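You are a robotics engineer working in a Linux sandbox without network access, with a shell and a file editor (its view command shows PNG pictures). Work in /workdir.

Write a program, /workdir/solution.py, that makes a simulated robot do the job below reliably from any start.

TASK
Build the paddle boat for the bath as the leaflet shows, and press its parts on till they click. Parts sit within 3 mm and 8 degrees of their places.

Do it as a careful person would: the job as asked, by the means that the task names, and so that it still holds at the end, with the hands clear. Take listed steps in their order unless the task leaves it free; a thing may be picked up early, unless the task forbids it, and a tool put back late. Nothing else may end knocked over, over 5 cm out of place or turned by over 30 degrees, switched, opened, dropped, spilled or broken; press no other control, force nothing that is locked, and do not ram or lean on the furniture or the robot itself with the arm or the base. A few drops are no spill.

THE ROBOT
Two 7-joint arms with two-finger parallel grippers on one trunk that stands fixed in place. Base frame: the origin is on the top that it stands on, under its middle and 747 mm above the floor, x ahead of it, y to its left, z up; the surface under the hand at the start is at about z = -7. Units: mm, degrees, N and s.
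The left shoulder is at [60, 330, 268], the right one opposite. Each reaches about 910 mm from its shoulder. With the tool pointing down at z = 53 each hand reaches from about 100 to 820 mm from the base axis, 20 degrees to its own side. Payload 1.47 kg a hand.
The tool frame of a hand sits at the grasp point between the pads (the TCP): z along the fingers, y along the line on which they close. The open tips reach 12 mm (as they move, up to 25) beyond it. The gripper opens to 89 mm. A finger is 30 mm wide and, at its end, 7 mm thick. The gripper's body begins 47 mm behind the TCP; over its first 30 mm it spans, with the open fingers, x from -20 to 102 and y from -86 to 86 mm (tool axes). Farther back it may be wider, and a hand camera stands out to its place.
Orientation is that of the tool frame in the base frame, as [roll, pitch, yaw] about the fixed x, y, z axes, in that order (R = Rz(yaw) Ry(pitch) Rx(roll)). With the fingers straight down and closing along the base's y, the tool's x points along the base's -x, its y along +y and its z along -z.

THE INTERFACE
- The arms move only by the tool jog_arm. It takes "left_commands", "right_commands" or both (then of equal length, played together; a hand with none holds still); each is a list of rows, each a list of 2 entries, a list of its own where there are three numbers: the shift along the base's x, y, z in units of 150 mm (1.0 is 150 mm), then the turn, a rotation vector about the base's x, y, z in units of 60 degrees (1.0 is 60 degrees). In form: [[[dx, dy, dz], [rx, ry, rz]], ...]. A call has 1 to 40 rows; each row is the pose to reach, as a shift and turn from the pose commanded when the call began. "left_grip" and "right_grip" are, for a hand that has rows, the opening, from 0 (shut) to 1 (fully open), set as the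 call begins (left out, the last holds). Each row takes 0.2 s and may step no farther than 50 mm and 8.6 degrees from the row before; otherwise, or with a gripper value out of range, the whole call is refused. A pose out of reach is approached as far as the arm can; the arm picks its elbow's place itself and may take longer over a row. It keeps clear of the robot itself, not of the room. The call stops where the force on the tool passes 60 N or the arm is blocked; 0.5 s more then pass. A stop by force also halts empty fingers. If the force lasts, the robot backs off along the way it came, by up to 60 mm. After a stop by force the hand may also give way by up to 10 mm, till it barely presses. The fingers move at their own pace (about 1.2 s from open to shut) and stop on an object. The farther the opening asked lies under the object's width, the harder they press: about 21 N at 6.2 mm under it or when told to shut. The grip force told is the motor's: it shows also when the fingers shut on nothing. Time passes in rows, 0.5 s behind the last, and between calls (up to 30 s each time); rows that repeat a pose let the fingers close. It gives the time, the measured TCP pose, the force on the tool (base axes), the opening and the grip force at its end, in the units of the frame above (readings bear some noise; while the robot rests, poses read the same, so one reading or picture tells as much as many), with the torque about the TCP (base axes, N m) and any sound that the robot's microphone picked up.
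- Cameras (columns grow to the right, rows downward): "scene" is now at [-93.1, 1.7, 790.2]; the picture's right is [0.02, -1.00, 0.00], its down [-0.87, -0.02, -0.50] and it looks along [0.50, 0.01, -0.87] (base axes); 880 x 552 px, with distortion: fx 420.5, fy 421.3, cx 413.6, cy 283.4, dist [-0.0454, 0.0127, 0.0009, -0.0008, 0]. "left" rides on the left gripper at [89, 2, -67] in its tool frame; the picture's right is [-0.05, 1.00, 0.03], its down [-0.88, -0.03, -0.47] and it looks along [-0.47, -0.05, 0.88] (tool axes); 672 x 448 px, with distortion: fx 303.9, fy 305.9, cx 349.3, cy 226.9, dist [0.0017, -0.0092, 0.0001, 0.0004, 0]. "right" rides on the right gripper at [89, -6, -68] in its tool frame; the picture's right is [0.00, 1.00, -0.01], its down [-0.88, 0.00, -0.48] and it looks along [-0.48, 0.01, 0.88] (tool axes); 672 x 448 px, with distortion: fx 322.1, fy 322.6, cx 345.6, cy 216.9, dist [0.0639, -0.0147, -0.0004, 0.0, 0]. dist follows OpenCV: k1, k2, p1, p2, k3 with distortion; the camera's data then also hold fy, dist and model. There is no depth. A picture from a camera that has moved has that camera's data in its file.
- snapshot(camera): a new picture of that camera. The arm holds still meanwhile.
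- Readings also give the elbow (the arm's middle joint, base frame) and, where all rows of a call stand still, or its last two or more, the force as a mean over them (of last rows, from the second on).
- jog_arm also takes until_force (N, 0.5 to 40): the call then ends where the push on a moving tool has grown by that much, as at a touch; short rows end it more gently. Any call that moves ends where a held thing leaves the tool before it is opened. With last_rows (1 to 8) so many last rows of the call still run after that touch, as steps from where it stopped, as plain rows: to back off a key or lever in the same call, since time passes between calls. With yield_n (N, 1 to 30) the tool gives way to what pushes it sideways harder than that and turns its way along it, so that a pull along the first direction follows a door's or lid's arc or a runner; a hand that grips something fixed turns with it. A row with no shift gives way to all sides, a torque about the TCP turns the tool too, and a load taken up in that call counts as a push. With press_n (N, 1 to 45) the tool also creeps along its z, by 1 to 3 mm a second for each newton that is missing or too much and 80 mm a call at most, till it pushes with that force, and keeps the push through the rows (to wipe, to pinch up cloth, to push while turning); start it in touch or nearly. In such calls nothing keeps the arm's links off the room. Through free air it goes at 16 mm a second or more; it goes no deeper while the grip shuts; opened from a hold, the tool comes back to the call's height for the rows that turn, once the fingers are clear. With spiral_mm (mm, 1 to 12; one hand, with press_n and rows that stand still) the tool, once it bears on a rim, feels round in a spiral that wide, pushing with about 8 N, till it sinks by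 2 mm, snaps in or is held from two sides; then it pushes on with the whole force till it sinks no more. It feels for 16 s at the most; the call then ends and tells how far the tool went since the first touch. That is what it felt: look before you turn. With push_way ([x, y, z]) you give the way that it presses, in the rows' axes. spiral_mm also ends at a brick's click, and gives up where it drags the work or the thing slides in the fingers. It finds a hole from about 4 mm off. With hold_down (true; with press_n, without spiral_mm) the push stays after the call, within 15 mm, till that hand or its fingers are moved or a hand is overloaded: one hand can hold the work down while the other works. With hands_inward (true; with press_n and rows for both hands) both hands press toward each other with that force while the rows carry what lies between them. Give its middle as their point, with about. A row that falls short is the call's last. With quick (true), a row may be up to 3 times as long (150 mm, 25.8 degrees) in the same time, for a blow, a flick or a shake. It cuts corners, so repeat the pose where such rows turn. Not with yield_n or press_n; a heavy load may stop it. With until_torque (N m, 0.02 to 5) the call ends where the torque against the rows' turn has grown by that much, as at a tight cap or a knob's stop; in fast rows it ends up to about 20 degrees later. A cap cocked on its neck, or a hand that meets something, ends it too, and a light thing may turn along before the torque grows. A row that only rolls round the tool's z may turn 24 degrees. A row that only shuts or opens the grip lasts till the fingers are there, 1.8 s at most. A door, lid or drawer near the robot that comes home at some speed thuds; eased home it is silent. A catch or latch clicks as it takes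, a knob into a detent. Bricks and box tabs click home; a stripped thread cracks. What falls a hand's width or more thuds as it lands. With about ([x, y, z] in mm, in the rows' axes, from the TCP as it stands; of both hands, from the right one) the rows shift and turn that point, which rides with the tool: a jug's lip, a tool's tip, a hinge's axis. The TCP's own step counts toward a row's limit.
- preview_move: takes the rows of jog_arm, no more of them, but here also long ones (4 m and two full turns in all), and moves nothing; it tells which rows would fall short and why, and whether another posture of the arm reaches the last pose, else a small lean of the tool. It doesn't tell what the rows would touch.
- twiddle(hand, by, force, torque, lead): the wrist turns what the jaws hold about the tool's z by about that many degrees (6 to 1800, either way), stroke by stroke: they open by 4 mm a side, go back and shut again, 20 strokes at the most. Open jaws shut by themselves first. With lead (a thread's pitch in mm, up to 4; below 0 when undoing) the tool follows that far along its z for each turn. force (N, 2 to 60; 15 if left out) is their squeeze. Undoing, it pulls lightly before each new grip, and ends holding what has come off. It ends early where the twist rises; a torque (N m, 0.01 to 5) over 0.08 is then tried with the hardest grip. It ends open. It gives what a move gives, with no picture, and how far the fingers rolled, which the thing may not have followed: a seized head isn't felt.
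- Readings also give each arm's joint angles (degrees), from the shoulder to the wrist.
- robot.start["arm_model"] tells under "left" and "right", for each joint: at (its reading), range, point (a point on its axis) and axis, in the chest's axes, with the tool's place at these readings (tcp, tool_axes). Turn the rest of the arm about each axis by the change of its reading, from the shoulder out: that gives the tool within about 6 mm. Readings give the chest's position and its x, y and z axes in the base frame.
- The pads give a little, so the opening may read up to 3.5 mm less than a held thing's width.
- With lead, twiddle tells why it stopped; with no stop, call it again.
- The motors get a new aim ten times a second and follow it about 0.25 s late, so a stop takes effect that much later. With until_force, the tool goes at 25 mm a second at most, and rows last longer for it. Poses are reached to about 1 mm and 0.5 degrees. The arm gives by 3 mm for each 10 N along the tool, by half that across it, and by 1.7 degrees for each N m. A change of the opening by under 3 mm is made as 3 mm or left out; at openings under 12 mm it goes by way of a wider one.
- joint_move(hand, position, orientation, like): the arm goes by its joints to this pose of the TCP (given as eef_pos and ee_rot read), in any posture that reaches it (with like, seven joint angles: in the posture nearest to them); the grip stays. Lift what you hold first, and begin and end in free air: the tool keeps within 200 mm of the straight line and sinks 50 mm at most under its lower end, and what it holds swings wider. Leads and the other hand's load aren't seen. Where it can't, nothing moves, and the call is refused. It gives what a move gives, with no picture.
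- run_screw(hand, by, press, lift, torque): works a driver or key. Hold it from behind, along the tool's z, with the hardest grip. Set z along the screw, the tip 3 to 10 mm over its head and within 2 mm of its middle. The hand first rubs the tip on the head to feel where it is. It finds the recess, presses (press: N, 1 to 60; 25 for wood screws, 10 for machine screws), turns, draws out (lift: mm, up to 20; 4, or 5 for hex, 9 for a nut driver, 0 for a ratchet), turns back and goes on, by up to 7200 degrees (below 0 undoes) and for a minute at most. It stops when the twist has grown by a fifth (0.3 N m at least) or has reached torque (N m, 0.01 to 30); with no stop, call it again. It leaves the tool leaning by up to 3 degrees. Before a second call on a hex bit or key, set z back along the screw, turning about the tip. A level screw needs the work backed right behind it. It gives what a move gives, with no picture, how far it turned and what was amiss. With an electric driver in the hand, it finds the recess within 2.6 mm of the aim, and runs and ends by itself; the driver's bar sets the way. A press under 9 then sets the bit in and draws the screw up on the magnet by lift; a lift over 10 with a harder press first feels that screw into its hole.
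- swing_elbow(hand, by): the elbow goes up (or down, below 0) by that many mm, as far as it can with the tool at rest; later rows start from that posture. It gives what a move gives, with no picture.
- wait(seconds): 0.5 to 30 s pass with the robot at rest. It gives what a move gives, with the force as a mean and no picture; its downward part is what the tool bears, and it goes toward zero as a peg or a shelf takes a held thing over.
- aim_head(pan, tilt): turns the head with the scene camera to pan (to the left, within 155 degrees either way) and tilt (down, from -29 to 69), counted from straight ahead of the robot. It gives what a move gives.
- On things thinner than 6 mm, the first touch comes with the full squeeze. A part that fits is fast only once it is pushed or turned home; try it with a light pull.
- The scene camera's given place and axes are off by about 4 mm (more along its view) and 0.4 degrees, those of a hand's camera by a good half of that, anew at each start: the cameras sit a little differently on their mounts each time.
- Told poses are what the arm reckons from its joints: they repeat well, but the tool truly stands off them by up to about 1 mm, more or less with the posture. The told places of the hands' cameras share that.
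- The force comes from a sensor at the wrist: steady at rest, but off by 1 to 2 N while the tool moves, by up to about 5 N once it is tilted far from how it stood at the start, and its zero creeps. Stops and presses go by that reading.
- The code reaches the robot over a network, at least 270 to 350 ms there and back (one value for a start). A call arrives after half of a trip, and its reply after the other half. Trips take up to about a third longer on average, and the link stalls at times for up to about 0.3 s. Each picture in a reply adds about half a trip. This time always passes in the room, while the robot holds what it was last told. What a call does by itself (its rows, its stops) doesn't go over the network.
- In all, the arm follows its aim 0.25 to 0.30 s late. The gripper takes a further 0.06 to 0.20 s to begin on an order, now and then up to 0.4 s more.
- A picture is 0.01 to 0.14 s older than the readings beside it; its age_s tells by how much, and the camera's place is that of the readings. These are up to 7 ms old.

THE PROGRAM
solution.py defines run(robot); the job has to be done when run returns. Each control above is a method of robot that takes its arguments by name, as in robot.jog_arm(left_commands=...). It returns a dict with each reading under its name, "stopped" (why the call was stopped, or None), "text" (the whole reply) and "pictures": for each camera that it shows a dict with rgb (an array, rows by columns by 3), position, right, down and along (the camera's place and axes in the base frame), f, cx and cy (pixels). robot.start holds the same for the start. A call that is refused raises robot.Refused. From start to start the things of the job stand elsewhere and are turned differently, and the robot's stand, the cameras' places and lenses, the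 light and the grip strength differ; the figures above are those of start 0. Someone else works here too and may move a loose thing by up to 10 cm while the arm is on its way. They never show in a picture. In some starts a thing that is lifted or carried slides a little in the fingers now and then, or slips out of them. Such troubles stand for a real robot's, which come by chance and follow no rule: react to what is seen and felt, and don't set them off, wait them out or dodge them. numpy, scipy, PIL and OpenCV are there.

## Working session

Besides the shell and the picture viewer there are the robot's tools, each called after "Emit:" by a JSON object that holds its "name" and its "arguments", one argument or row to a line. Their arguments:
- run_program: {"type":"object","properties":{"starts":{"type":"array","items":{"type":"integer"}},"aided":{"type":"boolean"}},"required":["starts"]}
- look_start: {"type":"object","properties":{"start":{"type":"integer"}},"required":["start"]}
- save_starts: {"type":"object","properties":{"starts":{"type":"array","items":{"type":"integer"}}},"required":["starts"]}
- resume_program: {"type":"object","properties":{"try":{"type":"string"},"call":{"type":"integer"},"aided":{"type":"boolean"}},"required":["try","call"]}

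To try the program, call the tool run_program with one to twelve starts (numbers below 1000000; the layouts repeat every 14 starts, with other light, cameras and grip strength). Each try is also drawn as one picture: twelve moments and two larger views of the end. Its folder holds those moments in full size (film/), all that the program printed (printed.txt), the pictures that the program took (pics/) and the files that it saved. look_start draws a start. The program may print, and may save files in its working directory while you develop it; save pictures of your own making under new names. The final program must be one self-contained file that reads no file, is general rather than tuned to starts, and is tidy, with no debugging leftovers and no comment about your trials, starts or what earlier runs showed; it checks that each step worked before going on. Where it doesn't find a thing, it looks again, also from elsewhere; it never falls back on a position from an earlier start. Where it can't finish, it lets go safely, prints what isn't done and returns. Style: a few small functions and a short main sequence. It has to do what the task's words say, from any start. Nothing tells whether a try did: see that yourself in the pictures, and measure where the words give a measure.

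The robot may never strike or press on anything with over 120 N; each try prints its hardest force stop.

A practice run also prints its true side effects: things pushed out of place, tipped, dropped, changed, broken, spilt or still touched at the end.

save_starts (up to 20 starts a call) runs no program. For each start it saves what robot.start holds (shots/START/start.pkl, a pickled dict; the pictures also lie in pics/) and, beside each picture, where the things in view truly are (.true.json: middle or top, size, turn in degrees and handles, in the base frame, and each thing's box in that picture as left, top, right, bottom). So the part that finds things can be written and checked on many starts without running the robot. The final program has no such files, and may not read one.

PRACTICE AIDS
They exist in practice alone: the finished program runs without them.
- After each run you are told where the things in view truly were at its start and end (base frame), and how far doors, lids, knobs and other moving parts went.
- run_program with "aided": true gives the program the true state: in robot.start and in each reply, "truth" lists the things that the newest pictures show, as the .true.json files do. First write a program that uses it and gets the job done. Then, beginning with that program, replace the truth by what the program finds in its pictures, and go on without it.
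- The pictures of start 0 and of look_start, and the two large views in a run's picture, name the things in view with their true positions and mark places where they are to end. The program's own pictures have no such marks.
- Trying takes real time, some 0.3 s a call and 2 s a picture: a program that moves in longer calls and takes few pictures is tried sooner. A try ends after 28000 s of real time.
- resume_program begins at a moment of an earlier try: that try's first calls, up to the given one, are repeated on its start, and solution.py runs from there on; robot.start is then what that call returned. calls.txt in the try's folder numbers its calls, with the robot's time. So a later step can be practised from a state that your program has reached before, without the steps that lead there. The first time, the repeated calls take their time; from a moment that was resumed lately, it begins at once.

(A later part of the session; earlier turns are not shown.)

```bash
cd /workdir && cat src/a_geometry.py src/b_shapes.py src/c_parts.py
```

```text
"""Builds the paddle boat: finds each part by its shape, stands it up if need be, and presses it on.

Lengths are in mm. A pose is a 4x4 matrix. A part's origin is under its middle, with z up as it is
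fitted and x toward the bow.
"""
import itertools
from collections import namedtuple

import cv2
import numpy as np
from scipy import ndimage
from scipy.sparse.csgraph import dijkstra
from scipy.spatial import cKDTree
from scipy.spatial.distance import cdist
from scipy.spatial.transform import Rotation

HANDS = ("left", "right")
UP = np.array([0.0, 0.0, 1.0])
inverse, norm = np.linalg.inv, np.linalg.norm


class Failed(Exception):
    """A step did not work."""


# ---------------------------------------------------------------- poses

def unit(v):
    v = np.asarray(v, float)
    return v / np.maximum(norm(v, axis=-1, keepdims=True), 1e-9)


def pose(place=(0, 0, 0), turn=(0, 0, 0)):
    """The pose at a place, turned by a rotation vector in degrees."""
    out = np.eye(4)
    out[:3, :3] = cv2.Rodrigues(np.radians(np.asarray(turn, float)))[0]
    out[:3, 3] = place
    return out


def yawed(angle):
    return pose(turn=(0, 0, angle))


def apply(at, points):
    return np.asarray(points, float) @ at[:3, :3].T + at[:3, 3]


def between(a, b):
    """The shift and the turn that lead from pose a to pose b."""
    turn = Rotation.from_matrix(b[:3, :3] @ a[:3, :3].T).as_rotvec(degrees=True)
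    return b[:3, 3] - a[:3, 3], turn


def apart(a, b):
    return tuple(norm(v) for v in between(a, b))


def lean(at):
    """Degrees between a pose's z and the vertical."""
    return np.degrees(np.arccos(np.clip(at[..., 2, 2], -1, 1)))


def grid(*axes):
    return np.stack(np.meshgrid(*axes, indexing="ij"), -1).reshape(-1, len(axes)).astype(float)


def draw_by_weight(weights, count):
    """So many indices, spread evenly by weight."""
    return np.searchsorted(np.cumsum(weights), (np.arange(count) + 0.5) / count * np.sum(weights))


# ---------------------------------------------------------------- shapes

BLUE, RED, ORANGE, YELLOW, GREEN, WHITE, GREY, BLACK, BOARD, ANY = range(10)


def loft(core, out, profile, colour):
    """A solid as a stack of rings; each step of the profile is (offset, z) or (offset, z, colour).

    A profile that ends where it began is a hoop; any other gets flat ends.
    """
    rings = [np.c_[core + out * step[0], np.full(len(out), step[1])] for step in profile]
    colours = [step[2] if len(step) > 2 else colour for step in profile]
    if profile[0] == profile[-1]:
        return np.array(rings), colours[1:]
    ends = [np.broadcast_to(ring.mean(0), ring.shape) for ring in (rings[0], rings[-1])]
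    return np.array([ends[0], *rings, ends[1]]), colours + colours[-1:]


def circle(degrees):
    return np.c_[np.cos(np.radians(degrees)), np.sin(np.radians(degrees))]


def lathe(profile, colour, x=0, y=0):
    return loft(np.array([x, y]), circle(np.arange(0, 360, 12)), profile, colour)


def block(length, width, profile, colour, corner=1.0, x=0, y=0):
    signs = np.repeat([[1, 1], [-1, 1], [-1, -1], [1, -1]], 3, 0)
    out = circle(np.add.outer([0, 90, 180, 270], [0, 45, 90]).ravel())
    core = signs * [length / 2 - corner, width / 2 - corner] + out * corner + [x, y]
    return loft(core, signs, profile, colour)


def peg(size, low, high, chamfer=1.0):
    return [(size, low), (size, high - chamfer), (size - chamfer, high)]


def socket(size, depth):
    return [(size, depth, ANY), (size, 0, ANY)]


def arc(radius, z, across, up, degrees):
    return [(round(radius + across * c, 3), round(z + up * s, 3)) for c, s in circle(degrees)]


def moved(solid, place=(0, 0, 0), turn=(0, 0, 0)):
    return apply(pose(place, turn), solid[0]), solid[1]


class Shape:
    """The faces of some solids, with points spread over their edges and their skin."""

    def __init__(self, solids, scale=1.0):
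        faces, edges = zip(*(self.mesh(rings * scale, colours) for rings, colours in solids))
        self.faces, self.normals, colours = (np.concatenate(v) for v in zip(*faces))
        start, run, sides, marked = (np.concatenate(v) for v in zip(*edges))
        corners = self.faces.reshape(-1, 3)
        self.middle = (corners.min(0) + corners.max(0)) / 2
        self.radius = norm(corners - self.middle, axis=1).max()
        self.corners = np.unique(corners.round(2), axis=0)
        length = norm(run, axis=1)
        count = np.ceil(length / np.clip(self.radius / 20, 1, 2.5)).astype(int)
        i = np.repeat(np.arange(len(count)), count)
        share = (np.arange(len(i)) - (np.cumsum(count) - count)[i] + 0.5) / count[i]
        self.edge, self.edge_run = start[i] + run[i] * share[:, None], unit(run[i])
        self.edge_sides, self.edge_marked, self.edge_length = sides[i], marked[i], length[i] / count[i]
        self.edge_sharp = (sides[i, 0] * sides[i, 1]).sum(1) < 0.75
        self.spread_skin(colours)
        points = np.r_[self.edge, self.skin]
        self.cloud = points[np.unique(np.rint(points / 3.5), axis=0, return_index=True)[1]]

    @staticmethod
    def mesh(rings, colours):
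        ahead = np.roll(rings, -1, 1)
        normals = unit(np.cross(ahead[1:] - rings[:-1], rings[1:] - ahead[:-1]))
        tint = np.repeat(np.array(colours)[:, None], rings.shape[1], 1)
        faces = np.concatenate([np.stack([rings[:-1], ahead[:-1], ahead[1:]], 2),
                                np.stack([rings[:-1], ahead[1:], rings[1:]], 2)]).reshape(-1, 3, 3)
        real = norm(np.cross(faces[:, 1] - faces[:, 0], faces[:, 2] - faces[:, 0]), axis=1) > 1e-3
        own = np.r_[normals, normals].reshape(-1, 3)
        neighbour = np.r_[np.roll(normals, 1, 0), np.roll(normals, 1, 1)].reshape(-1, 3)
        start = np.r_[rings[:-1], rings[:-1]].reshape(-1, 3)
        run = np.r_[ahead[:-1], rings[1:]].reshape(-1, 3) - start
        marked = np.r_[tint != np.roll(tint, 1, 0), np.zeros(tint.shape, bool)].ravel()
        return ((faces[real], own[real], np.r_[tint, tint].ravel()[real]),
                (start, run, np.stack([own, neighbour], 1), marked))

    def spread_skin(self, colours):
        sides = self.faces[:, 1:] - self.faces[:, :1]
        area = np.cumsum(norm(np.cross(sides[:, 0], sides[:, 1]), axis=1) / 2)
        i = np.searchsorted(area, np.arange(0, area[-1], min(area[-1] / 300, 25)))
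        mix = np.random.default_rng(0).dirichlet([1, 1, 1], len(i))
        self.skin = np.einsum("nk,nkj->nj", mix, self.faces[i])
        self.skin_normals, self.skin_colours = self.normals[i], colours[i]


# ---------------------------------------------------------------- the kit, at its nominal size

def hull_solids():
    half = [(-75.2, 40), (60, 40), (95, 30), (118, 14.2)]
    deck = np.array([(x, -y) for x, y in half] + [(126.2, 0)] + half[::-1])
    sides = [(-7.6, 0, RED), (0, 18, RED), (0, 35.2), (-0.5, 36)]
    hatch = [(0, z) for z in (36, 40.4, 41.2, 41.2, 39.7, 18)]
    rings, colours = loft(deck, (deck - [4, 0]) / [79, 40], sides + hatch, BLUE)
    limits = np.array([(39, 22.7), (39, 22.7), (38.2, 21.9), (26.3, 14.3)] + [(24.8, 12.8)] * 3)[:, None]
    rings[5:, :, :2] = np.clip(rings[5:, :, :2], -limits, limits)
    studs = [lathe(peg(4.4, 36, 44), BLUE, x, y) for x, y in ((-61.4, 22.1), (-61.4, -22.1), (66.1, 0), (103.3, 0))]
    arms = [block(54.3, 10.7, peg(0, 18.8, 29.9, 0.6), BLUE, 0.7, -99.15, y) for y in (-33.6, 33.6)]
    prongs = [block(5.3, 9, peg(0, 29.9, 46), BLUE, 1, x, y) for x in (-119.9, -105.3) for y in (-33.6, 33.6)]
    return [(rings, colours), *studs, *arms, *prongs]


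def wheel_solids():
    rims = [lathe([(22, a), (27.8, a), (27.8, a + 2.6), (22, a + 2.6), (22, a)], YELLOW) for a in (-22, 19.4)]
    paddles = [moved(block(53.2, 2.6, [(0, -20.4), (0, 20.4)], YELLOW, 0.2), turn=(0, 0, a)) for a in (0, 60, 120)]
    return [moved(s, (0, 0, 27.8), (90, 0, 0)) for s in (*rims, *paddles, lathe([(4.1, -39), (4.1, 39)], WHITE))]


def porthole(radius, x, z, width):
    return moved(lathe([(radius, -width / 2 - 0.1), (radius, width / 2 + 0.1)], ANY), (x, 0, z), (90, 0, 0))


def pennant():
    corners = np.array([(-6, 4.3), (-6, 22.6), (-30.5, 13.9)])
    return moved(loft(corners, 0 * corners, [(0, -0.4), (0, 0.4)], GREEN), turn=(90, 0, 0))


SOLIDS = {
    "hull": hull_solids(),
    "cabin": [block(86, 53, socket(-3.5, 14) + peg(0, 0, 32), WHITE, 5), lathe(peg(6.9, 32, 40), WHITE, -21),
              block(26, 30, peg(0, 32, 39), WHITE, 2, 22), *(porthole(5, x, 18.6, 53) for x in (-27, -9, 9, 27))],
    "wheel": wheel_solids(),
    "wheelhouse": [block(34, 38, socket(-3.5, 7) + peg(0, 0, 26), GREEN, 3.6),
                   block(26, 30, peg(0, 26, 32), GREEN, 2), porthole(7.2, 0, 15.5, 38)],
    "roof": [block(40, 46, socket(-6.5, 7) + [(0, 0), (0, 12), (-2.5, 14)], RED, 3)],
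    "ballast": [block(48.6, 24.7, [(-1, 0)] + peg(0, 1, 31), GREY, 1.8)],
    "ring": [lathe(arc(17.2, 5.9, 4.5, 5.9, np.arange(0, 361, 20)), ORANGE)],
    "duck": [lathe(socket(4.8, 9) + [(12.5, 0), (12.5, 19), (11, 22.4)], YELLOW),
             lathe(arc(0, 30.9, 10.6, 10.6, np.arange(-60, 61, 20)), YELLOW), lathe(peg(7.5, 38.4, 44), BLUE),
             lathe(arc(0, 28.9, 5.4, 2.2, np.arange(-75, 76, 30)), ORANGE, 9.7)],
    "stack": [lathe(socket(7.4, 8) + peg(12.1, 0, 40, 0.7) + peg(7.1, 40, 47), YELLOW)],
    "mast": [lathe(socket(5, 9) + peg(10.5, 0, 15.6) + [(6.1, 15.6), (6.1, 69.3)] + peg(4.1, 69.3, 80), WHITE)],
    "vent": [lathe(socket(5.5, 9) + [(8.6, 0), (8.6, 23.6)], WHITE),
             lathe([(11.3, 23.6), (11.3, 28.2), (9.9, 31.2), (4.2, 34)], ORANGE)],
    "crown": [lathe(socket(7.5, 8) + [(14.4, 0), (14.4, 14.3), (10.1, 15), (1, 15, ANY)], BLACK)],
    "flag": [lathe(socket(4.8, 9) + peg(7.9, 0, 24, 0.7), GREEN), pennant()],
    "clip": [block(27, 16, socket(-3, 8) + peg(0, 0, 15, 0.7), RED, 1.5)],
}

# turn: degrees about z after which it looks the same (0: round).
# rests: (tilt, roll) in which it can lie, the usual ones first.
# holds: (way the jaws close or None for any, width, half length of the faces, their lower and upper z).
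Kind = namedtuple("Kind", "colour turn rests holds")
BOX_RESTS = [(0, 0), (180, 0), (90, 0), (90, 90)]
KINDS = {
    "hull": Kind(BLUE, 360, [(0, 0)], [(90, 27.2, 8, 24, 35)]),
    "cabin": Kind(WHITE, 360, BOX_RESTS + [(90, 180), (90, 270)], [(90, 53, 14, 8, 31)]),
    "wheel": Kind(YELLOW, 180, [(0, 0), (15, 0), (30, 0), (45, 0), (54, 90)], [(90, 44, 14, 38, 55)]),
    "wheelhouse": Kind(GREEN, 180, BOX_RESTS, [(0, 34, 14, 5, 25), (90, 38, 13, 5, 25)]),
    "roof": Kind(RED, 180, BOX_RESTS, [(0, 40, 14, 1, 12), (90, 46, 14, 1, 12)]),
    "ballast": Kind(GREY, 180, [(0, 0), (90, 0), (90, 90)], [(90, 24.6, 14, 18, 30), (0, 48.7, 10, 18, 30)]),
    "ring": Kind(ORANGE, 0, [(0, 0)], [(None, 42.5, 0, 2, 10)]),
    "duck": Kind(YELLOW, 360, [(98, roll) for roll in range(0, 360, 45)] + [(0, 0)], [(None, 24.8, 0, 3, 19)]),
    "stack": Kind(YELLOW, 0, [(90, 0), (0, 0)], [(None, 24, 0, 14, 39)]),
    "mast": Kind(WHITE, 0, [(94.7, 0), (0, 0)], [(None, 12.2, 0, 36, 66)]),
    "vent": Kind(ORANGE, 0, [(83.5, 0), (0, 0)], [(None, 22.8, 0, 23.6, 28.2), (None, 17.2, 0, 8, 23)]),
    "crown": Kind(BLACK, 0, [(0, 0), (180, 0), (90, 0)], [(None, 28.8, 0, 1, 14)]),
    "flag": Kind(GREEN, 360, [(90, 90), (90, 270), (0, 0), (180, 0)], [(90, 15.8, 0, 4, 23), (0, 38.2, 0, 9, 19)]),
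    "clip": Kind(RED, 180, BOX_RESTS, [(0, 27, 6.5, 1, 14), (90, 16, 12, 1, 14)]),
}

# The leaflet's steps in their order: the part, what it goes on and where, over how many mm it slides
# on, and whether it clicks.
Step = namedtuple("Step", "name parent place travel clicks")
STEPS = [
    Step("ballast", "hull", (0, 0, 18), 23, False),
    Step("cabin", "hull", (0, 0, 36), 13, True),
    Step("wheel", "hull", (-112.6, 0, 6.2), 16, False),
    Step("clip", "hull", (-112.6, 33.6, 38.5), 8, True),
    Step("clip", "hull", (-112.6, -33.6, 38.5), 8, True),
    Step("vent", "hull", (-61.4, 22.1, 36), 8, True),
    Step("vent", "hull", (-61.4, -22.1, 36), 8, True),
    Step("stack", "cabin", (-21, 0, 32), 8, True),
    Step("wheelhouse", "cabin", (22, 0, 32), 7, True),
    Step("ring", "stack", (0, 0, 0), 47, False),
    Step("crown", "stack", (0, 0, 40), 7, True),
    Step("roof", "wheelhouse", (0, 0, 26), 6, True),
    Step("duck", "hull", (66.1, 0, 36), 8, True),
    Step("mast", "hull", (103.3, 0, 36), 8, True),
    Step("flag", "mast", (0, 0, 69.3), 11, True),
]
BOARD_SIZE = np.array([670, 330, 7])
LEAFLET = Shape([moved(block(420, 297, [(0, -2), (0, 0)], ANY, y=148.5), turn=(60, 0, 0))])
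```

```bash
cd /workdir && cat src/d_views.py src/e_finding.py
```

```text
# ---------------------------------------------------------------- pictures and edge fitting

class View:
    """An undistorted picture with its camera's pose and the things that may hide others in it."""

    def __init__(self, picture):
        self.matrix = np.array([[picture["f"], 0, picture["cx"]],
                                [0, picture.get("fy", picture["f"]), picture["cy"]], [0, 0, 1.0]])
        self.size = np.array(picture["rgb"].shape[1::-1])
        maps = cv2.initUndistortRectifyMap(self.matrix, np.array(picture.get("dist", [0.0] * 5), float),
                                           None, self.matrix, tuple(self.size), cv2.CV_32F)
        self.rgb = cv2.remap(np.ascontiguousarray(picture["rgb"]), *maps, cv2.INTER_CUBIC,
                             borderMode=cv2.BORDER_REPLICATE)
        self.lab = cv2.GaussianBlur(cv2.cvtColor(np.float32(self.rgb) / 255, cv2.COLOR_RGB2Lab), (0, 0), 0.6)
        self.camera = pose(picture["position"])
        axes = np.c_[picture["right"], picture["down"], picture["along"]]
        self.camera[:3, :3] = Rotation.from_matrix(axes).as_matrix()
        self.open = np.ones(self.rgb.shape[:2], bool)
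        self.colours = self.edges = self.hand = self.tool = None

    @property
    def eye(self):
        return self.camera[:3, 3]

    def project(self, points):
        """Pixels and depths."""
        local = (points - self.eye) @ self.camera[:3, :3] @ self.matrix.T
        depth = np.maximum(local[..., 2], 1.0)
        return local[..., :2] / depth[..., None], depth

    def read(self, image, pixels, *layer):
        at = np.clip(np.rint(pixels), 0, self.size - 1).astype(int)
        return image[(*layer, at[..., 1], at[..., 0])]

    def cover(self, corners):
        """Leaves out the part of the picture that a convex body hides."""
        pixels, depth = self.project(corners)
        if depth.min() > 10:
            cv2.fillConvexPoly(self.open.view(np.uint8), cv2.convexHull(np.int32(pixels)), 0)

    def shows(self, pixels):
        return ((pixels > 4) & (pixels < self.size - 5)).all(-1) & self.read(self.open, pixels)


def hidden(eye, points, things):
    """Which points lie behind one of the (shape, pose) pairs."""
    out = np.zeros(len(points), bool)
    for shape, at in things:
        origin = apply(inverse(at), eye)
        rays = apply(inverse(at), points) - origin
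        near = norm(np.cross(unit(rays), shape.middle - origin), axis=1) < shape.radius
        rays = np.float32(rays[near] - 1.5 * unit(rays[near]))
        faces = shape.faces - origin
        offset = (faces[:, 0] * shape.normals).sum(1)
        front = offset < -1e-6
        behind = rays @ np.float32(shape.normals[front] / offset[front, None]).T > 1
        for k in range(3):
            behind &= rays @ np.float32(unit(np.cross(faces[front, k], faces[front, k - 1]))).T > 0
        out[near] |= behind.any(1)
    return out


def outline(view, shape, at, others=(), most=1500, silhouette=False):
    """The edge points of a shape that show in a view, their normals in the picture, and their weights."""
    facing = np.einsum("nkj,nj->nk", shape.edge_sides, unit(apply(inverse(at), view.eye) - shape.edge))
    rim = facing[:, 0] * facing[:, 1] < 0
    i = np.flatnonzero(rim | ((facing.min(1) > 0.15) & (shape.edge_sharp | shape.edge_marked)))
    stride = 1 + len(i) // most
    i = i[::stride]
    bulge = unit(shape.edge_sides[i].sum(1))
    seen = view.shows(view.project(apply(at, shape.edge[i]))[0])
    probes = apply(at, shape.edge[i] + 0.2 * bulge)[seen]
    seen[seen] = ~hidden(view.eye, probes + silhouette * (probes - view.eye), [(shape, at), *others])
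    i, bulge = i[seen], bulge[seen]
    pixels = view.project(apply(at, shape.edge[i]))[0]
    run = view.project(apply(at, shape.edge[i] + shape.edge_run[i]))[0] - pixels
    outward = view.project(apply(at, shape.edge[i] + bulge))[0] - pixels
    across = run[:, ::-1] * [1, -1]
    normals = unit(np.where((rim & ~shape.edge_sharp)[i, None], outward, across))
    normals *= np.where((normals * outward).sum(1) < 0, -1, 1)[:, None]
    weights = stride * shape.edge_length[i] * np.abs((across * normals).sum(1))
    return shape.edge[i], normals, weights * np.where((rim | shape.edge_marked)[i], 1, 0.2)


def find_edges(view, pixels, normals, span):
    """For each pixel, how far along its normal the likeliest edge lies, and how clear it is (0 to 1)."""
    steps = np.arange(-span - 1, span + 1.01, 0.5)
    line = pixels[:, None] + steps[:, None] * normals[:, None]
    along = (normals[:, ::-1] * [1, -1])[:, None]
    strips = [cv2.remap(view.lab, np.float32(line + k * along), None, cv2.INTER_CUBIC,
                        borderMode=cv2.BORDER_REPLICATE) for k in (-1, 0, 1)]
    mean = sum(strips) / 3
    slope = norm(mean[:, 2:] - mean[:, :-2], axis=2)
    sideways = norm(strips[2] - strips[0], axis=2)[:, 2:-2] / 2
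    before, here, after = slope[:, :-2], slope[:, 1:-1], slope[:, 2:]
    clear = here ** 2 / (here ** 2 + 9) * ((here >= before) & (here > after) & (sideways < 0.6 * here))
    best = np.arange(len(line)), (clear * here ** 0.3 * np.exp(-(steps[2:-2] / span) ** 2)).argmax(1)
    bend = np.minimum(before[best] + after[best] - 2 * here[best], -1e-6)
    return steps[2:-2][best[1]] + np.clip((before[best] - after[best]) / bend / 4, -0.25, 0.25), clear[best]


def fit(views, shape, at, doubt, others=(), spans=(6, 4, 2.5, 2), frame=None, focus=None, silhouette=False):
    """Moves a shape till its edges lie on those of the views; gives its pose and the share that agree.

    doubt: how far it may be off, as shift (3), turn (3) and size (in percent) in the given frame.
    focus: a point of the shape around which the edges count most.
    """
    frame = pose(apply(at, shape.middle)) if frame is None else frame
    local, free = inverse(frame) @ at, np.flatnonzero(doubt)
    basis = np.eye(7)[free] * np.array(doubt, float)[free, None]

    def placed(x):
        v = x @ basis
        return frame @ pose(v[:3], v[3:6]) @ np.diag([1 + v[6] / 100] * 3 + [1]) @ local

    def misses(x):
        now = placed(x)
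        return np.concatenate([(v.project(apply(now, p))[0] * n).sum(1) - aim for v, p, n, aim in pairs])

    x = np.zeros(len(free))
    for span in spans:
        pairs, weights, clarity = [], [], []
        for view in views:
            points, normals, weight = outline(view, shape, placed(x), others, silhouette=silhouette)
            if len(points) > 8:
                pixels = view.project(apply(placed(x), points))[0]
                offset, clear = find_edges(view, pixels, normals, span)
                pairs.append((view, points, normals, (pixels * normals).sum(1) + offset))
                weights.append(weight if focus is None else weight / (1 + ((points - focus) ** 2).sum(1) / 900))
                clarity.append(clear)
        if not pairs:
            return at, 0.0
        weights, clarity = np.concatenate(weights), np.concatenate(clarity)
        for _ in range(4):
            miss = misses(x)
            slopes = np.array([(misses(x + d) - miss) / 1e-3 for d in np.eye(len(x)) * 1e-3])
            trust = 0.3 * weights * clarity / (1 + (miss / (0.35 * span)) ** 2) ** 2
            x = x - np.linalg.solve((slopes * trust) @ slopes.T + np.eye(len(x)), (slopes * trust) @ miss + x)
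    return placed(x), np.average(clarity * np.exp(-misses(x) ** 2 / 1.5), weights=weights + 1e-9)


# ---------------------------------------------------------------- finding things

BOARD_TINT = np.array([0.92, 1.0, 0.95])
MAP_X, MAP_Y = np.arange(-40, 1080, 4), np.arange(-900, 900, 4)


def within(value, low, high, soft):
    return np.clip(np.minimum(value - low, high - value) / soft + 0.5, 0, 1)


def board_tint(views, middle):
    """The board's colour in one camera: the least red of the dull colours round a point on it."""
    points = middle + grid(range(-200, 201, 8), range(-200, 201, 8), [0])
    seen = [(view, view.project(points)[0]) for view in views]
    rgb = np.concatenate([view.read(cv2.blur(view.rgb, (5, 5)), at[view.shows(at)]) for view, at in seen]) + 1.0
    rgb = rgb[(rgb.min(1) > 0.65 * rgb.max(1)) & (rgb.min(1) > 45) & (rgb.max(1) < 245)]
    if len(rgb) < 300:
        return BOARD_TINT
    rgb = rgb[np.argsort(rgb[:, 0] / rgb[:, 1:].mean(1))[len(rgb) // 10:len(rgb) // 2]]
    return np.median(rgb / rgb[:, 1:2], axis=0)


def classify(view, tint):
    """Gives a view its maps of the kit's colours and of edges in eight directions."""
    rgb = np.float32((cv2.GaussianBlur(view.rgb, (0, 0), 0.8) + 1.0) / tint)
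    hue, sat, value = cv2.split(cv2.cvtColor(rgb * np.float32(BOARD_TINT), cv2.COLOR_RGB2HSV))
    hue = (hue + 60) % 360 - 60
    board = within(np.ptp(np.log(cv2.blur(rgb, (5, 5))), axis=2), -1, 0.1, 0.04) * (value > 35) * view.open
    value /= np.median(value[board > 0.5]) if board.mean() > 0.05 else 0.7 * np.median(value)
    warm = (hue > 10) & (hue < 55) & (sat > 0.15)
    vivid = within(sat, 0.35, 2, 0.15)
    if warm.mean() > 0.08:
        vivid *= within(np.hypot((hue - np.median(hue[warm])) / 7, (sat - np.median(sat[warm])) / 0.13), 1, 99, 0.6)
    pale = within(sat, -1, 0.17, 0.08)
    view.colours = np.uint8(255 * np.array([
        within(hue, 197, 245, 10) * within(sat, 0.2, 2, 0.1), within(hue, -30, 15, 6) * within(sat, 0.3, 2, 0.15),
        within(hue, 11, 38, 6) * vivid, within(hue, 37, 68, 6) * vivid,
        within(hue, 80, 140, 10) * within(sat, 0.22, 2, 0.1), pale * within(value, 1.2, 9, 0.3),
        np.maximum(pale * within(value, 1.12, 1.9, 0.2), 0.6 * pale * (1 - board)),
        within(value, -1, 0.55, 0.3) * within(sat * value, -1, 0.12, 0.08), board * within(value, 0.4, 1.5, 0.2)]))
    across, down = (cv2.Sobel(view.lab, -1, *order, scale=1 / 8) for order in ((1, 0), (0, 1)))
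    slopes = np.array([((np.float32(c) * across + np.float32(s) * down) ** 2).sum(2)
                       for c, s in circle(np.arange(8) * 22.5)])
    edges = np.uint8(255 * slopes / (slopes + 4 * np.roll(slopes, 4, 0) + 12))
    view.edges = np.array([cv2.dilate(layer, np.ones((3, 3))) for layer in edges])


def colour_map(views, colour, z):
    """How much of a colour the views show at each point of the level z."""
    points, total, weight = grid(MAP_X, MAP_Y, [z]), 0, 1e-3
    for view in views:
        pixels = view.project(points)[0]
        trust = view.shows(pixels) * (300 / norm(points - view.eye, axis=1)) ** 3
        total, weight = total + trust * view.read(view.colours, pixels, colour) / 255, weight + trust
    return (total / weight).reshape(len(MAP_X), -1)


def blobs(views, colour, z, radius):
    """Places where a patch of a colour stands out, the clearest first."""
    shown = colour_map(views, colour, z)
    peaks = ndimage.gaussian_filter(shown, radius / 12) - ndimage.gaussian_filter(shown, radius / 4)
    i, j = np.nonzero((peaks == ndimage.maximum_filter(peaks, int(radius / 4) * 2 + 1)) & (peaks > 0.04))
    return np.c_[MAP_X[i], MAP_Y[j], np.full(len(i), z)][np.argsort(-peaks[i, j])]


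def colour_share(view, shape, at, offsets, others=()):
    """For some offsets in the picture, how much of a shape's visible skin has its colour."""
    points = apply(at, shape.skin)
    facing = (shape.skin_normals @ at[:3, :3].T * unit(view.eye - points)).sum(1)
    rarity = np.bincount(shape.skin_colours)[shape.skin_colours] ** -0.5
    i = draw_by_weight(facing * (facing > 0.3) * (shape.skin_colours != ANY) * rarity, 48)
    i = i[view.shows(view.project(points[i])[0]) & ~hidden(view.eye, points[i], [(shape, at), *others])]
    hits = view.read(view.colours, view.project(points[i])[0] + offsets[:, None], shape.skin_colours[i])
    return (hits.sum(1) / 255 + 0.5) / (len(i) + 1)


def edge_share(view, shape, at, offsets):
    """For some offsets in the picture, how much of a shape's outline lies near like edges."""
    points, normals, weights = outline(view, shape, at, most=90)
    way = np.rint(np.arctan2(normals[:, 1], normals[:, 0]) * 8 / np.pi).astype(int) % 8
    hits = view.read(view.edges, view.project(apply(at, points))[0] + offsets[:, None], way)
    return hits @ weights / (255 * weights.sum() + 1)


def resting(shape, turned, place):
    """The pose in which a shape, turned so, rests with its middle over a place."""
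    corners, middle = apply(turned, shape.corners), apply(turned, shape.middle)
    return pose(place - np.array([*middle[:2], corners[:, 2].min()])) @ turned


def guesses(views, part, rests, place, levels):
    """The likeliest few poses of a part that rests near a place, on one of some levels."""
    shape, found = part.shape, []
    steps = np.linspace(-1, 1, 17) * (8 + 0.45 * shape.radius)
    shifts = grid(steps, steps, np.subtract(levels, levels[0]))
    for tilt, roll in rests:
        turn = 360 if tilt % 180 and (roll or part.name != "wheel") else part.kind.turn
        for yaw in np.arange(0, turn or 1, np.clip(450 // shape.radius, 5, 15)):
            at = resting(shape, yawed(yaw) @ pose(turn=(0, tilt, 0)) @ yawed(roll), [*place[:2], levels[0]])
            middle, score = apply(at, shape.middle), 0
            for view in views:
                offsets = view.project(middle + shifts)[0] - view.project(middle)[0]
                score += edge_share(view, shape, at, offsets) * (0.3 + colour_share(view, shape, at, offsets))
            found.append((score.max(), pose(shifts[score.argmax()]) @ at))
    found.sort(key=lambda pair: -pair[0])
    distinct = []
    for score, at in found:
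        if score > 0.8 * found[0][0] and len(distinct) < 5 and all(apart(at, other)[1] > 25 for other in distinct):
            distinct.append(at)
    return distinct


Match = namedtuple("Match", "evidence share at")


def refine(views, shape, at, others, doubt=(4, 4, 2, 6, 6, 8, 0), **options):
    """Fits a shape and tells how well, and over how long an outline, its edges and colours agree."""
    at, share = fit(views, shape, at, doubt, others, **options)
    lengths = [outline(view, shape, at, others)[2].sum() + 1e-6 for view in views]
    colours = [colour_share(view, shape, at, np.zeros((1, 2)), others)[0] for view in views]
    share *= np.interp(np.average(colours, weights=lengths), [0.1, 0.5, 1], [0, 0.9, 1])
    return Match((share - 0.45) * np.sqrt(np.mean(lengths)), share, at)


def best_views(views, point, others, count=3):
    seen = [v for v in views if v.shows(v.project(point)[0]) and not hidden(v.eye, point[None], others)[0]]
    return sorted(seen, key=lambda view: norm(view.eye - point))[:count]
```

```bash
cd /workdir && cat src/f_arm.py src/g_hand.py src/h_bench.py
```

```text
# ---------------------------------------------------------------- arm and gripper models

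class Arm:
    """Kinematics of one arm, for many postures (in degrees) at once."""

    def __init__(self, model, chest):
        self.zero = np.array(model["at"], float)
        self.low, self.high = np.array(model["range"], float).T + [[5], [-5]]
        self.points = apply(chest, model["point"])
        self.axes = unit(model["axis"]) @ chest[:3, :3].T
        self.tool = pose(model["tcp"])
        self.tool[:3, :3] = Rotation.from_matrix(np.transpose(model["tool_axes"])).as_matrix()
        self.tool = chest @ self.tool
        self.shoulder = self.points[0]

    def forward(self, postures):
        """Tool poses, and the places and axes of the joints."""
        angles = np.radians(np.atleast_2d(postures) - self.zero)[..., None, None]
        turn, shift = np.tile(np.eye(3), (len(angles), 1, 1)), 0
        points, axes = [], []
        for k, (point, axis) in enumerate(zip(self.points, self.axes)):
            points.append(turn @ point + shift)
            axes.append(turn @ axis)
            spin = np.cross(np.eye(3), axis)
            turn = turn @ (np.eye(3) + np.sin(angles[:, k]) * spin + (1 - np.cos(angles[:, k])) * (spin @ spin))
            shift = points[-1] - turn @ point
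        tools = np.tile(np.eye(4), (len(angles), 1, 1))
        tools[:, :3, :3], tools[:, :3, 3] = turn, shift
        return tools @ self.tool, np.stack(points, 1), np.stack(axes, 1)

    def first_guess(self, tools):
        """Elbow-up postures that face the given tool poses."""
        out = tools[:, :3, 3] - 200 * tools[:, :3, 2] - self.shoulder
        postures = np.tile([0.0, 15, 0, 110, 0, 55, 0], (len(tools), 1))
        postures[:, 0] = np.degrees(np.arctan2(out[:, 1], out[:, 0])) * np.sign(self.axes[0, 2])
        now, _, axes = self.forward(postures)
        rest = Rotation.from_matrix(tools[:, :3, :3] @ now[:, :3, :3].transpose(0, 2, 1)).as_quat()
        postures[:, 6] = np.degrees(2 * np.arctan2((rest[:, :3] * axes[:, 6]).sum(1), rest[:, 3]))
        return postures

    def solve(self, tools, postures=None):
        """Postures for some tool poses, with the elbow up, and by how much they miss."""
        fresh = postures is None
        postures = self.first_guess(tools) if fresh else np.array(np.atleast_2d(postures), float)
        ease = np.array([1, 1, 0.15, 1, 1, 1, 1])
        for damping in np.geomspace(80, 4, 22 if fresh else 10):
            now, points, axes = self.forward(postures)
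            twist = np.cross(now[:, :3, :3], tools[:, :3, :3], axis=1).sum(2) / 2
            miss = np.c_[tools[:, :3, 3] - now[:, :3, 3], 300 * twist]
            slopes = np.dstack([np.cross(axes, now[:, None, :3, 3] - points), 300 * axes]) * ease[:, None]
            pull = np.linalg.solve(slopes.transpose(0, 2, 1) @ slopes + damping ** 2 * np.eye(6), miss[..., None])
            postures += np.clip(np.degrees(slopes @ pull)[..., 0] * ease, -25, 25)
            if fresh:
                postures[:, 6] = (postures[:, 6] + 180) % 360 - 180
            postures[:, :6] = np.clip(postures, self.low, self.high)[:, :6]
        beyond = np.abs(postures - np.clip(postures, self.low, self.high)).max(1)
        return postures, norm(miss, axis=1) + 5 * beyond

    def balls(self, postures):
        """Balls (x, y, z, radius) that cover the links: the column's four first, then outward."""
        _, points, axes = self.forward(postures)
        shoulder, _, upper, elbow, wrist, _, flange = points.transpose(1, 0, 2)
        forearm = axes[:, 4] * ((wrist - elbow) * axes[:, 4]).sum(1, keepdims=True)
        knob = flange - axes[:, 6] * ((flange - wrist) * axes[:, 6]).sum(1, keepdims=True)
        balls = [(shoulder - k * UP, 64) for k in (240, 160, 80, 0)]
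        balls += [(shoulder + k * axes[:, 1], 62) for k in (-55, 55)]
        balls += [(shoulder + k * (upper - shoulder), 70) for k in (0.3, 0.55, 0.8)]
        balls += [(elbow + k * axes[:, 3], 60) for k in (-50, 50)]
        balls += [(wrist - k * forearm, 56) for k in (0.8, 0.6, 0.4, 0.2)]
        balls += [(wrist, 68), (knob, 52), ((knob + flange) / 2, 50), (flange, 48)]
        return np.stack([np.c_[at, np.full(len(at), radius)] for at, radius in balls], 1)

    def strain(self, postures):
        """A cost that grows toward the joints' limits, a stretched or folded elbow and a straight wrist."""
        slack = np.minimum(postures - self.low, self.high - postures)
        elbow, wrist = postures[:, 3], postures[:, 5]
        return (20 * np.exp(-np.maximum(slack, 0) / 6).sum(1) + 0.02 * np.maximum(50 - elbow, 0) ** 2
                + 0.03 * np.abs(postures[:, [2, 4]]).sum(1) + 4 * np.exp(-(wrist / 10) ** 2))


def fingertip(width):
    """How far the fingers reach beyond the TCP at some opening."""
    return np.sqrt(55 ** 2 - (width / 2 - 9) ** 2) - 30


def hand_boxes(width, opening):
    """Boxes (lower and upper corners) round the half y > 0 of a hand whose jaws move between two widths."""
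    inner, outer, tip = width / 2, opening / 2, fingertip(min(max(18, width), opening))
    return np.array([[(-15.5, inner, tip - 18), (15.5, outer + 7.5, tip)],
                     [(-15.5, inner, tip - 36), (15.5, outer + 11, tip - 18)],
                     [(-15.5, inner, tip - 50), (15.5, outer + 22, tip - 36)],
                     [(-18, inner, -77), (18, outer + 42, tip - 50)],
                     [(-22, 0, -77), (22, 52, -47)],
                     [(-43, 0, -160), (43, 57, -77)],
                     [(0, 0, -112), (117, 30, -50)]])


def box_corners(boxes):
    """The corners of some boxes and of their mirror images."""
    corners = boxes[:, :1] + grid([0, 1], [0, 1], [0, 1]) * (boxes[:, 1:] - boxes[:, :1])
    return np.r_[corners, corners * [1, -1, 1]]


def finger_plate(width, tip, corner, near, far):
    plate = block(width, tip + 40, [(0, -abs(far - near) / 2), (0, abs(far - near) / 2)], BLACK, corner, y=tip / 2 - 20)
    return moved(plate, (0, (near + far) / 2, 0), (90, 0, 0))


FULL_OPENING = 88.8
OPEN_FINGERS = Shape([finger_plate(width, tip, corner, side * near, side * far) for side in (-1, 1)
                      for width, tip, corner, near, far in
                      ((29, 12.3, 2.4, 44.4, 46.1), (30.7, 13, 2.2, 46.1, 51.6), (30.7, -3.9, 0.3, 51.6, 52.3))])


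# ---------------------------------------------------------------- the robot

class Hand:
    """One arm with its gripper and camera. The readings are shared with the other hand."""

    def __init__(self, robot, name, readings):
        self.robot, self.name, self.readings = robot, name, readings
        chest = pose(readings["chest position"])
        chest[:3, :3] = np.transpose(readings["chest axes"])
        self.arm = Arm(readings["arm_model"][name], chest)
        self.told_mount = self.mount = inverse(self.tool) @ View(readings["pictures"][name]).camera
        self.mount_errors, self.tint = [], BOARD_TINT
        self.other = self.held = self.grasp = None

    def read(self, what):
        return np.array(self.readings[f"{self.name}_{what}"], float)

    @property
    def tool(self):
        return pose(self.read("eef_pos"), Rotation.from_euler("xyz", self.read("ee_rot"), True).as_rotvec(True))

    @property
    def posture(self):
        return self.read("joint angles")

    @property
    def width(self):
        return float(self.read("gripper_width"))

    def jog(self, shift=(0, 0, 0), turn=(0, 0, 0), step=25, opening=None, **options):
        """A straight move from the commanded pose, by so many mm a row."""
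        count = int(np.clip(np.ceil(max(norm(shift) / step, norm(turn) / 6)), 1, 40))
        whole = np.array([np.divide(shift, 150), np.divide(turn, 60)])
        options[f"{self.name}_commands"] = [(whole * (k + 1) / count).tolist() for k in range(count)]
        if opening is not None:
            options[f"{self.name}_grip"] = float(np.clip(opening / FULL_OPENING, 0, 1))
        reply = self.robot.jog_arm(**options)
        self.readings.update(reply)
        return reply

    def glide(self, target, **options):
        return self.jog(*between(self.tool, target), **options)

    def swing(self, posture):
        """A move by the joints."""
        tool = self.arm.forward(posture)[0][0]
        angles = Rotation.from_matrix(tool[:3, :3]).as_euler("xyz", True)
        reply = self.robot.joint_move(hand=self.name, position=tool[:3, 3].tolist(),
                                      orientation=angles.tolist(), like=posture.tolist())
        self.readings.update(reply)
        if reply["stopped"]:
            raise Failed(reply["stopped"])

    def picture(self):
        """A view from the hand's camera, with the robot left out of it."""
        view = View(self.robot.snapshot(camera=self.name)["pictures"][self.name])
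        view.hand, view.tool = self, view.camera @ inverse(self.told_mount)
        if self.width > FULL_OPENING - 0.5 and len(self.mount_errors) < 9:
            self.calibrate(view)
        view.camera = view.tool @ self.mount
        for hand, tool in ((self, view.tool), (self.other, self.other.tool)):
            for corners in box_corners(hand_boxes(hand.width, hand.width)[:3 if hand is self else None] + [[-1], [1]]):
                view.cover(apply(tool, corners))
            for ball in hand.arm.balls(hand.posture)[0, :9 if hand is self else None]:
                view.cover(ball[:3] + ball[3] * unit(grid(*[[-1, 0, 1]] * 3)))
        classify(view, self.tint)
        return view

    def calibrate(self, view):
        """Learns where the camera really sits from where it shows the open fingers."""
        view.cover(apply(view.tool, grid([-18, 18], [-70, 70], [-42, -24])))
        at, share = fit([view], OPEN_FINGERS, view.tool, (4, 4, 4, 0, 0, 0, 0),
                        spans=(16, 12, 8, 5, 3, 2), silhouette=True)
        view.open[:] = True
        if share > 0.68:
            self.mount_errors.append(apply(inverse(view.tool), at[:3, 3]) - [1.1, 0, -2.0])
            self.mount = pose(-np.median(self.mount_errors, 0)) @ self.told_mount


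# ---------------------------------------------------------------- what stands where

UNSEEN_HEIGHT = 240
POST = [(0, 0, z, 58 if z < 60 else 46) for z in range(0, 850, 20)] + [(45, 0, 85, 40), (45, 0, 110, 40)]


class Part:
    def __init__(self, name, step=None):
        self.name, self.step, self.kind = name, step, KINDS[name]
        self.shape, self.at, self.mounted = Shape(SOLIDS[name]), None, False

    @property
    def middle(self):
        return apply(self.at, self.shape.middle)


class Bench:
    """The hands and all that is known of the things on the table."""

    def __init__(self, robot):
        readings = dict(robot.start)
        self.robot, self.hands = robot, [Hand(robot, name, readings) for name in HANDS]
        self.hands[0].other, self.hands[1].other = self.hands[::-1]
        self.parts = [Part("hull")] + [Part(step.name, step) for step in STEPS]
        self.hull, self.scale = self.parts[0], 1.0
        self.board = self.leaflet = None
        self.random = np.random.default_rng(0)

    def resize(self, scale):
        self.scale = scale
        for part in self.parts:
            part.shape = Shape(SOLIDS[part.name], scale)

    def parent(self, part):
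        return next(other for other in self.parts if other.name == part.step.parent)

    def seat(self, part):
        return self.parent(part).at @ pose(np.multiply(part.step.place, self.scale))

    def move_boat(self, at):
        change = at @ inverse(self.hull.at)
        for part in self.parts:
            if part.mounted or part is self.hull:
                part.at = change @ part.at

    def placed(self, without=()):
        return [part for part in self.parts if part.at is not None and part not in without]

    def things(self, without=()):
        """Shapes and poses of all that may hide something."""
        leaflet = [] if self.leaflet is None else [(LEAFLET, self.leaflet)]
        return [(part.shape, part.at) for part in self.placed(without)] + leaflet

    def inside_board(self, points):
        """How far some points lie within the board's edges."""
        return (BOARD_SIZE[:2] / 2 - np.abs(apply(inverse(self.board), points)[..., :2])).min(-1)

    def ground(self, points, margin=0):
        return self.board[2, 3] - BOARD_SIZE[2] * (self.inside_board(points) < -margin)

    def obstacles(self, without=()):
        """Points with radii that cover the parts, the leaflet and the post of the robot's head."""
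        points = [np.insert(apply(part.at, part.shape.cloud), 3, 0, 1) for part in self.placed(without)]
        if self.leaflet is not None:
            sheet = grid(np.linspace(-210, 210, 29), np.linspace(0, 300, 21), [-9])
            stand = grid(np.linspace(-200, 200, 15), range(30, 190, 25), [-8])
            points += [np.insert(apply(self.leaflet @ pose(turn=(60, 0, 0)), sheet), 3, 15, 1),
                       np.insert(apply(self.leaflet, stand), 3, 22, 1)]
        return np.concatenate([POST, *points])


def box_gap(boxes, points):
    """The least distance from some boxes to some points with radii."""
    beyond = np.maximum(boxes[:, :1] - points[:, :3], points[:, :3] - boxes[:, 1:])
    return (norm(np.maximum(beyond, 0), axis=2) + np.minimum(beyond.max(2), 0) - points[:, 3]).min(initial=30)


def hand_gap(tool, boxes, points):
    """The least distance, up to 30, from a hand to some points with radii."""
    x, y, z = tool[:3, :3].T @ (points[:, :3] - tool[:3, 3]).T
    y, reach, low, high = np.abs(y), points[:, 3] + 30, boxes[:, 0].min(0), boxes[:, 1].max(0)
    front = boxes[boxes[:, 1, 2] > -45]
    near = (x > low[0] - reach) & (x < high[0] + reach) & (y < high[1] + reach) & (z > low[2] - reach)
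    near &= (z < reach - 45) | ((z < high[2] + reach) & (np.abs(x) < np.abs(front[..., 0]).max() + reach))
    return box_gap(boxes, np.c_[x[near], y[near], z[near], points[near, 3]])


class Space:
    """What one hand and its arm have to keep clear of."""

    def __init__(self, bench, hand, other_posture, without=()):
        self.bench, other = bench, hand.other
        fingers = [(0, side * other.width / 2, z, 40 - z) for side in (-1, 1) for z in (10, -20)]
        gripper = np.array(fingers + [(0, 0, -60, 70), (0, 0, -120, 75), (85, 0, -80, 60)], float)
        gripper[:, :3] = apply(other.arm.forward(other_posture)[0][0], gripper[:, :3])
        points = np.r_[bench.obstacles(without), other.arm.balls(other_posture)[0], gripper]
        self.fine = np.r_[points, hand.arm.balls(hand.posture)[0, :4]]
        self.coarse = points[(points[:, 3] > 0) | (np.arange(len(points)) % 16 == 0)]

    def gaps(self, tool, balls, boxes):
        """The hand's and the links' distances from things, and the fingers' and the rest's from the table."""
        links = (cdist(balls[6:, :3], self.coarse[:, :3]) - balls[6:, 3:] - self.coarse[:, 3]).min()
        corners = apply(tool, box_corners(boxes))
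        heights = corners[..., 2] - (UNSEEN_HEIGHT if self.bench.leaflet is None else self.bench.ground(corners, 6))
        heights = heights.min(1).reshape(2, -1).min(0)
        rest = min(heights[3:7].min(), (balls[11:, 2] - balls[11:, 3]).min())
        return np.array([hand_gap(tool, boxes, self.fine), links, heights.min(), rest])
```

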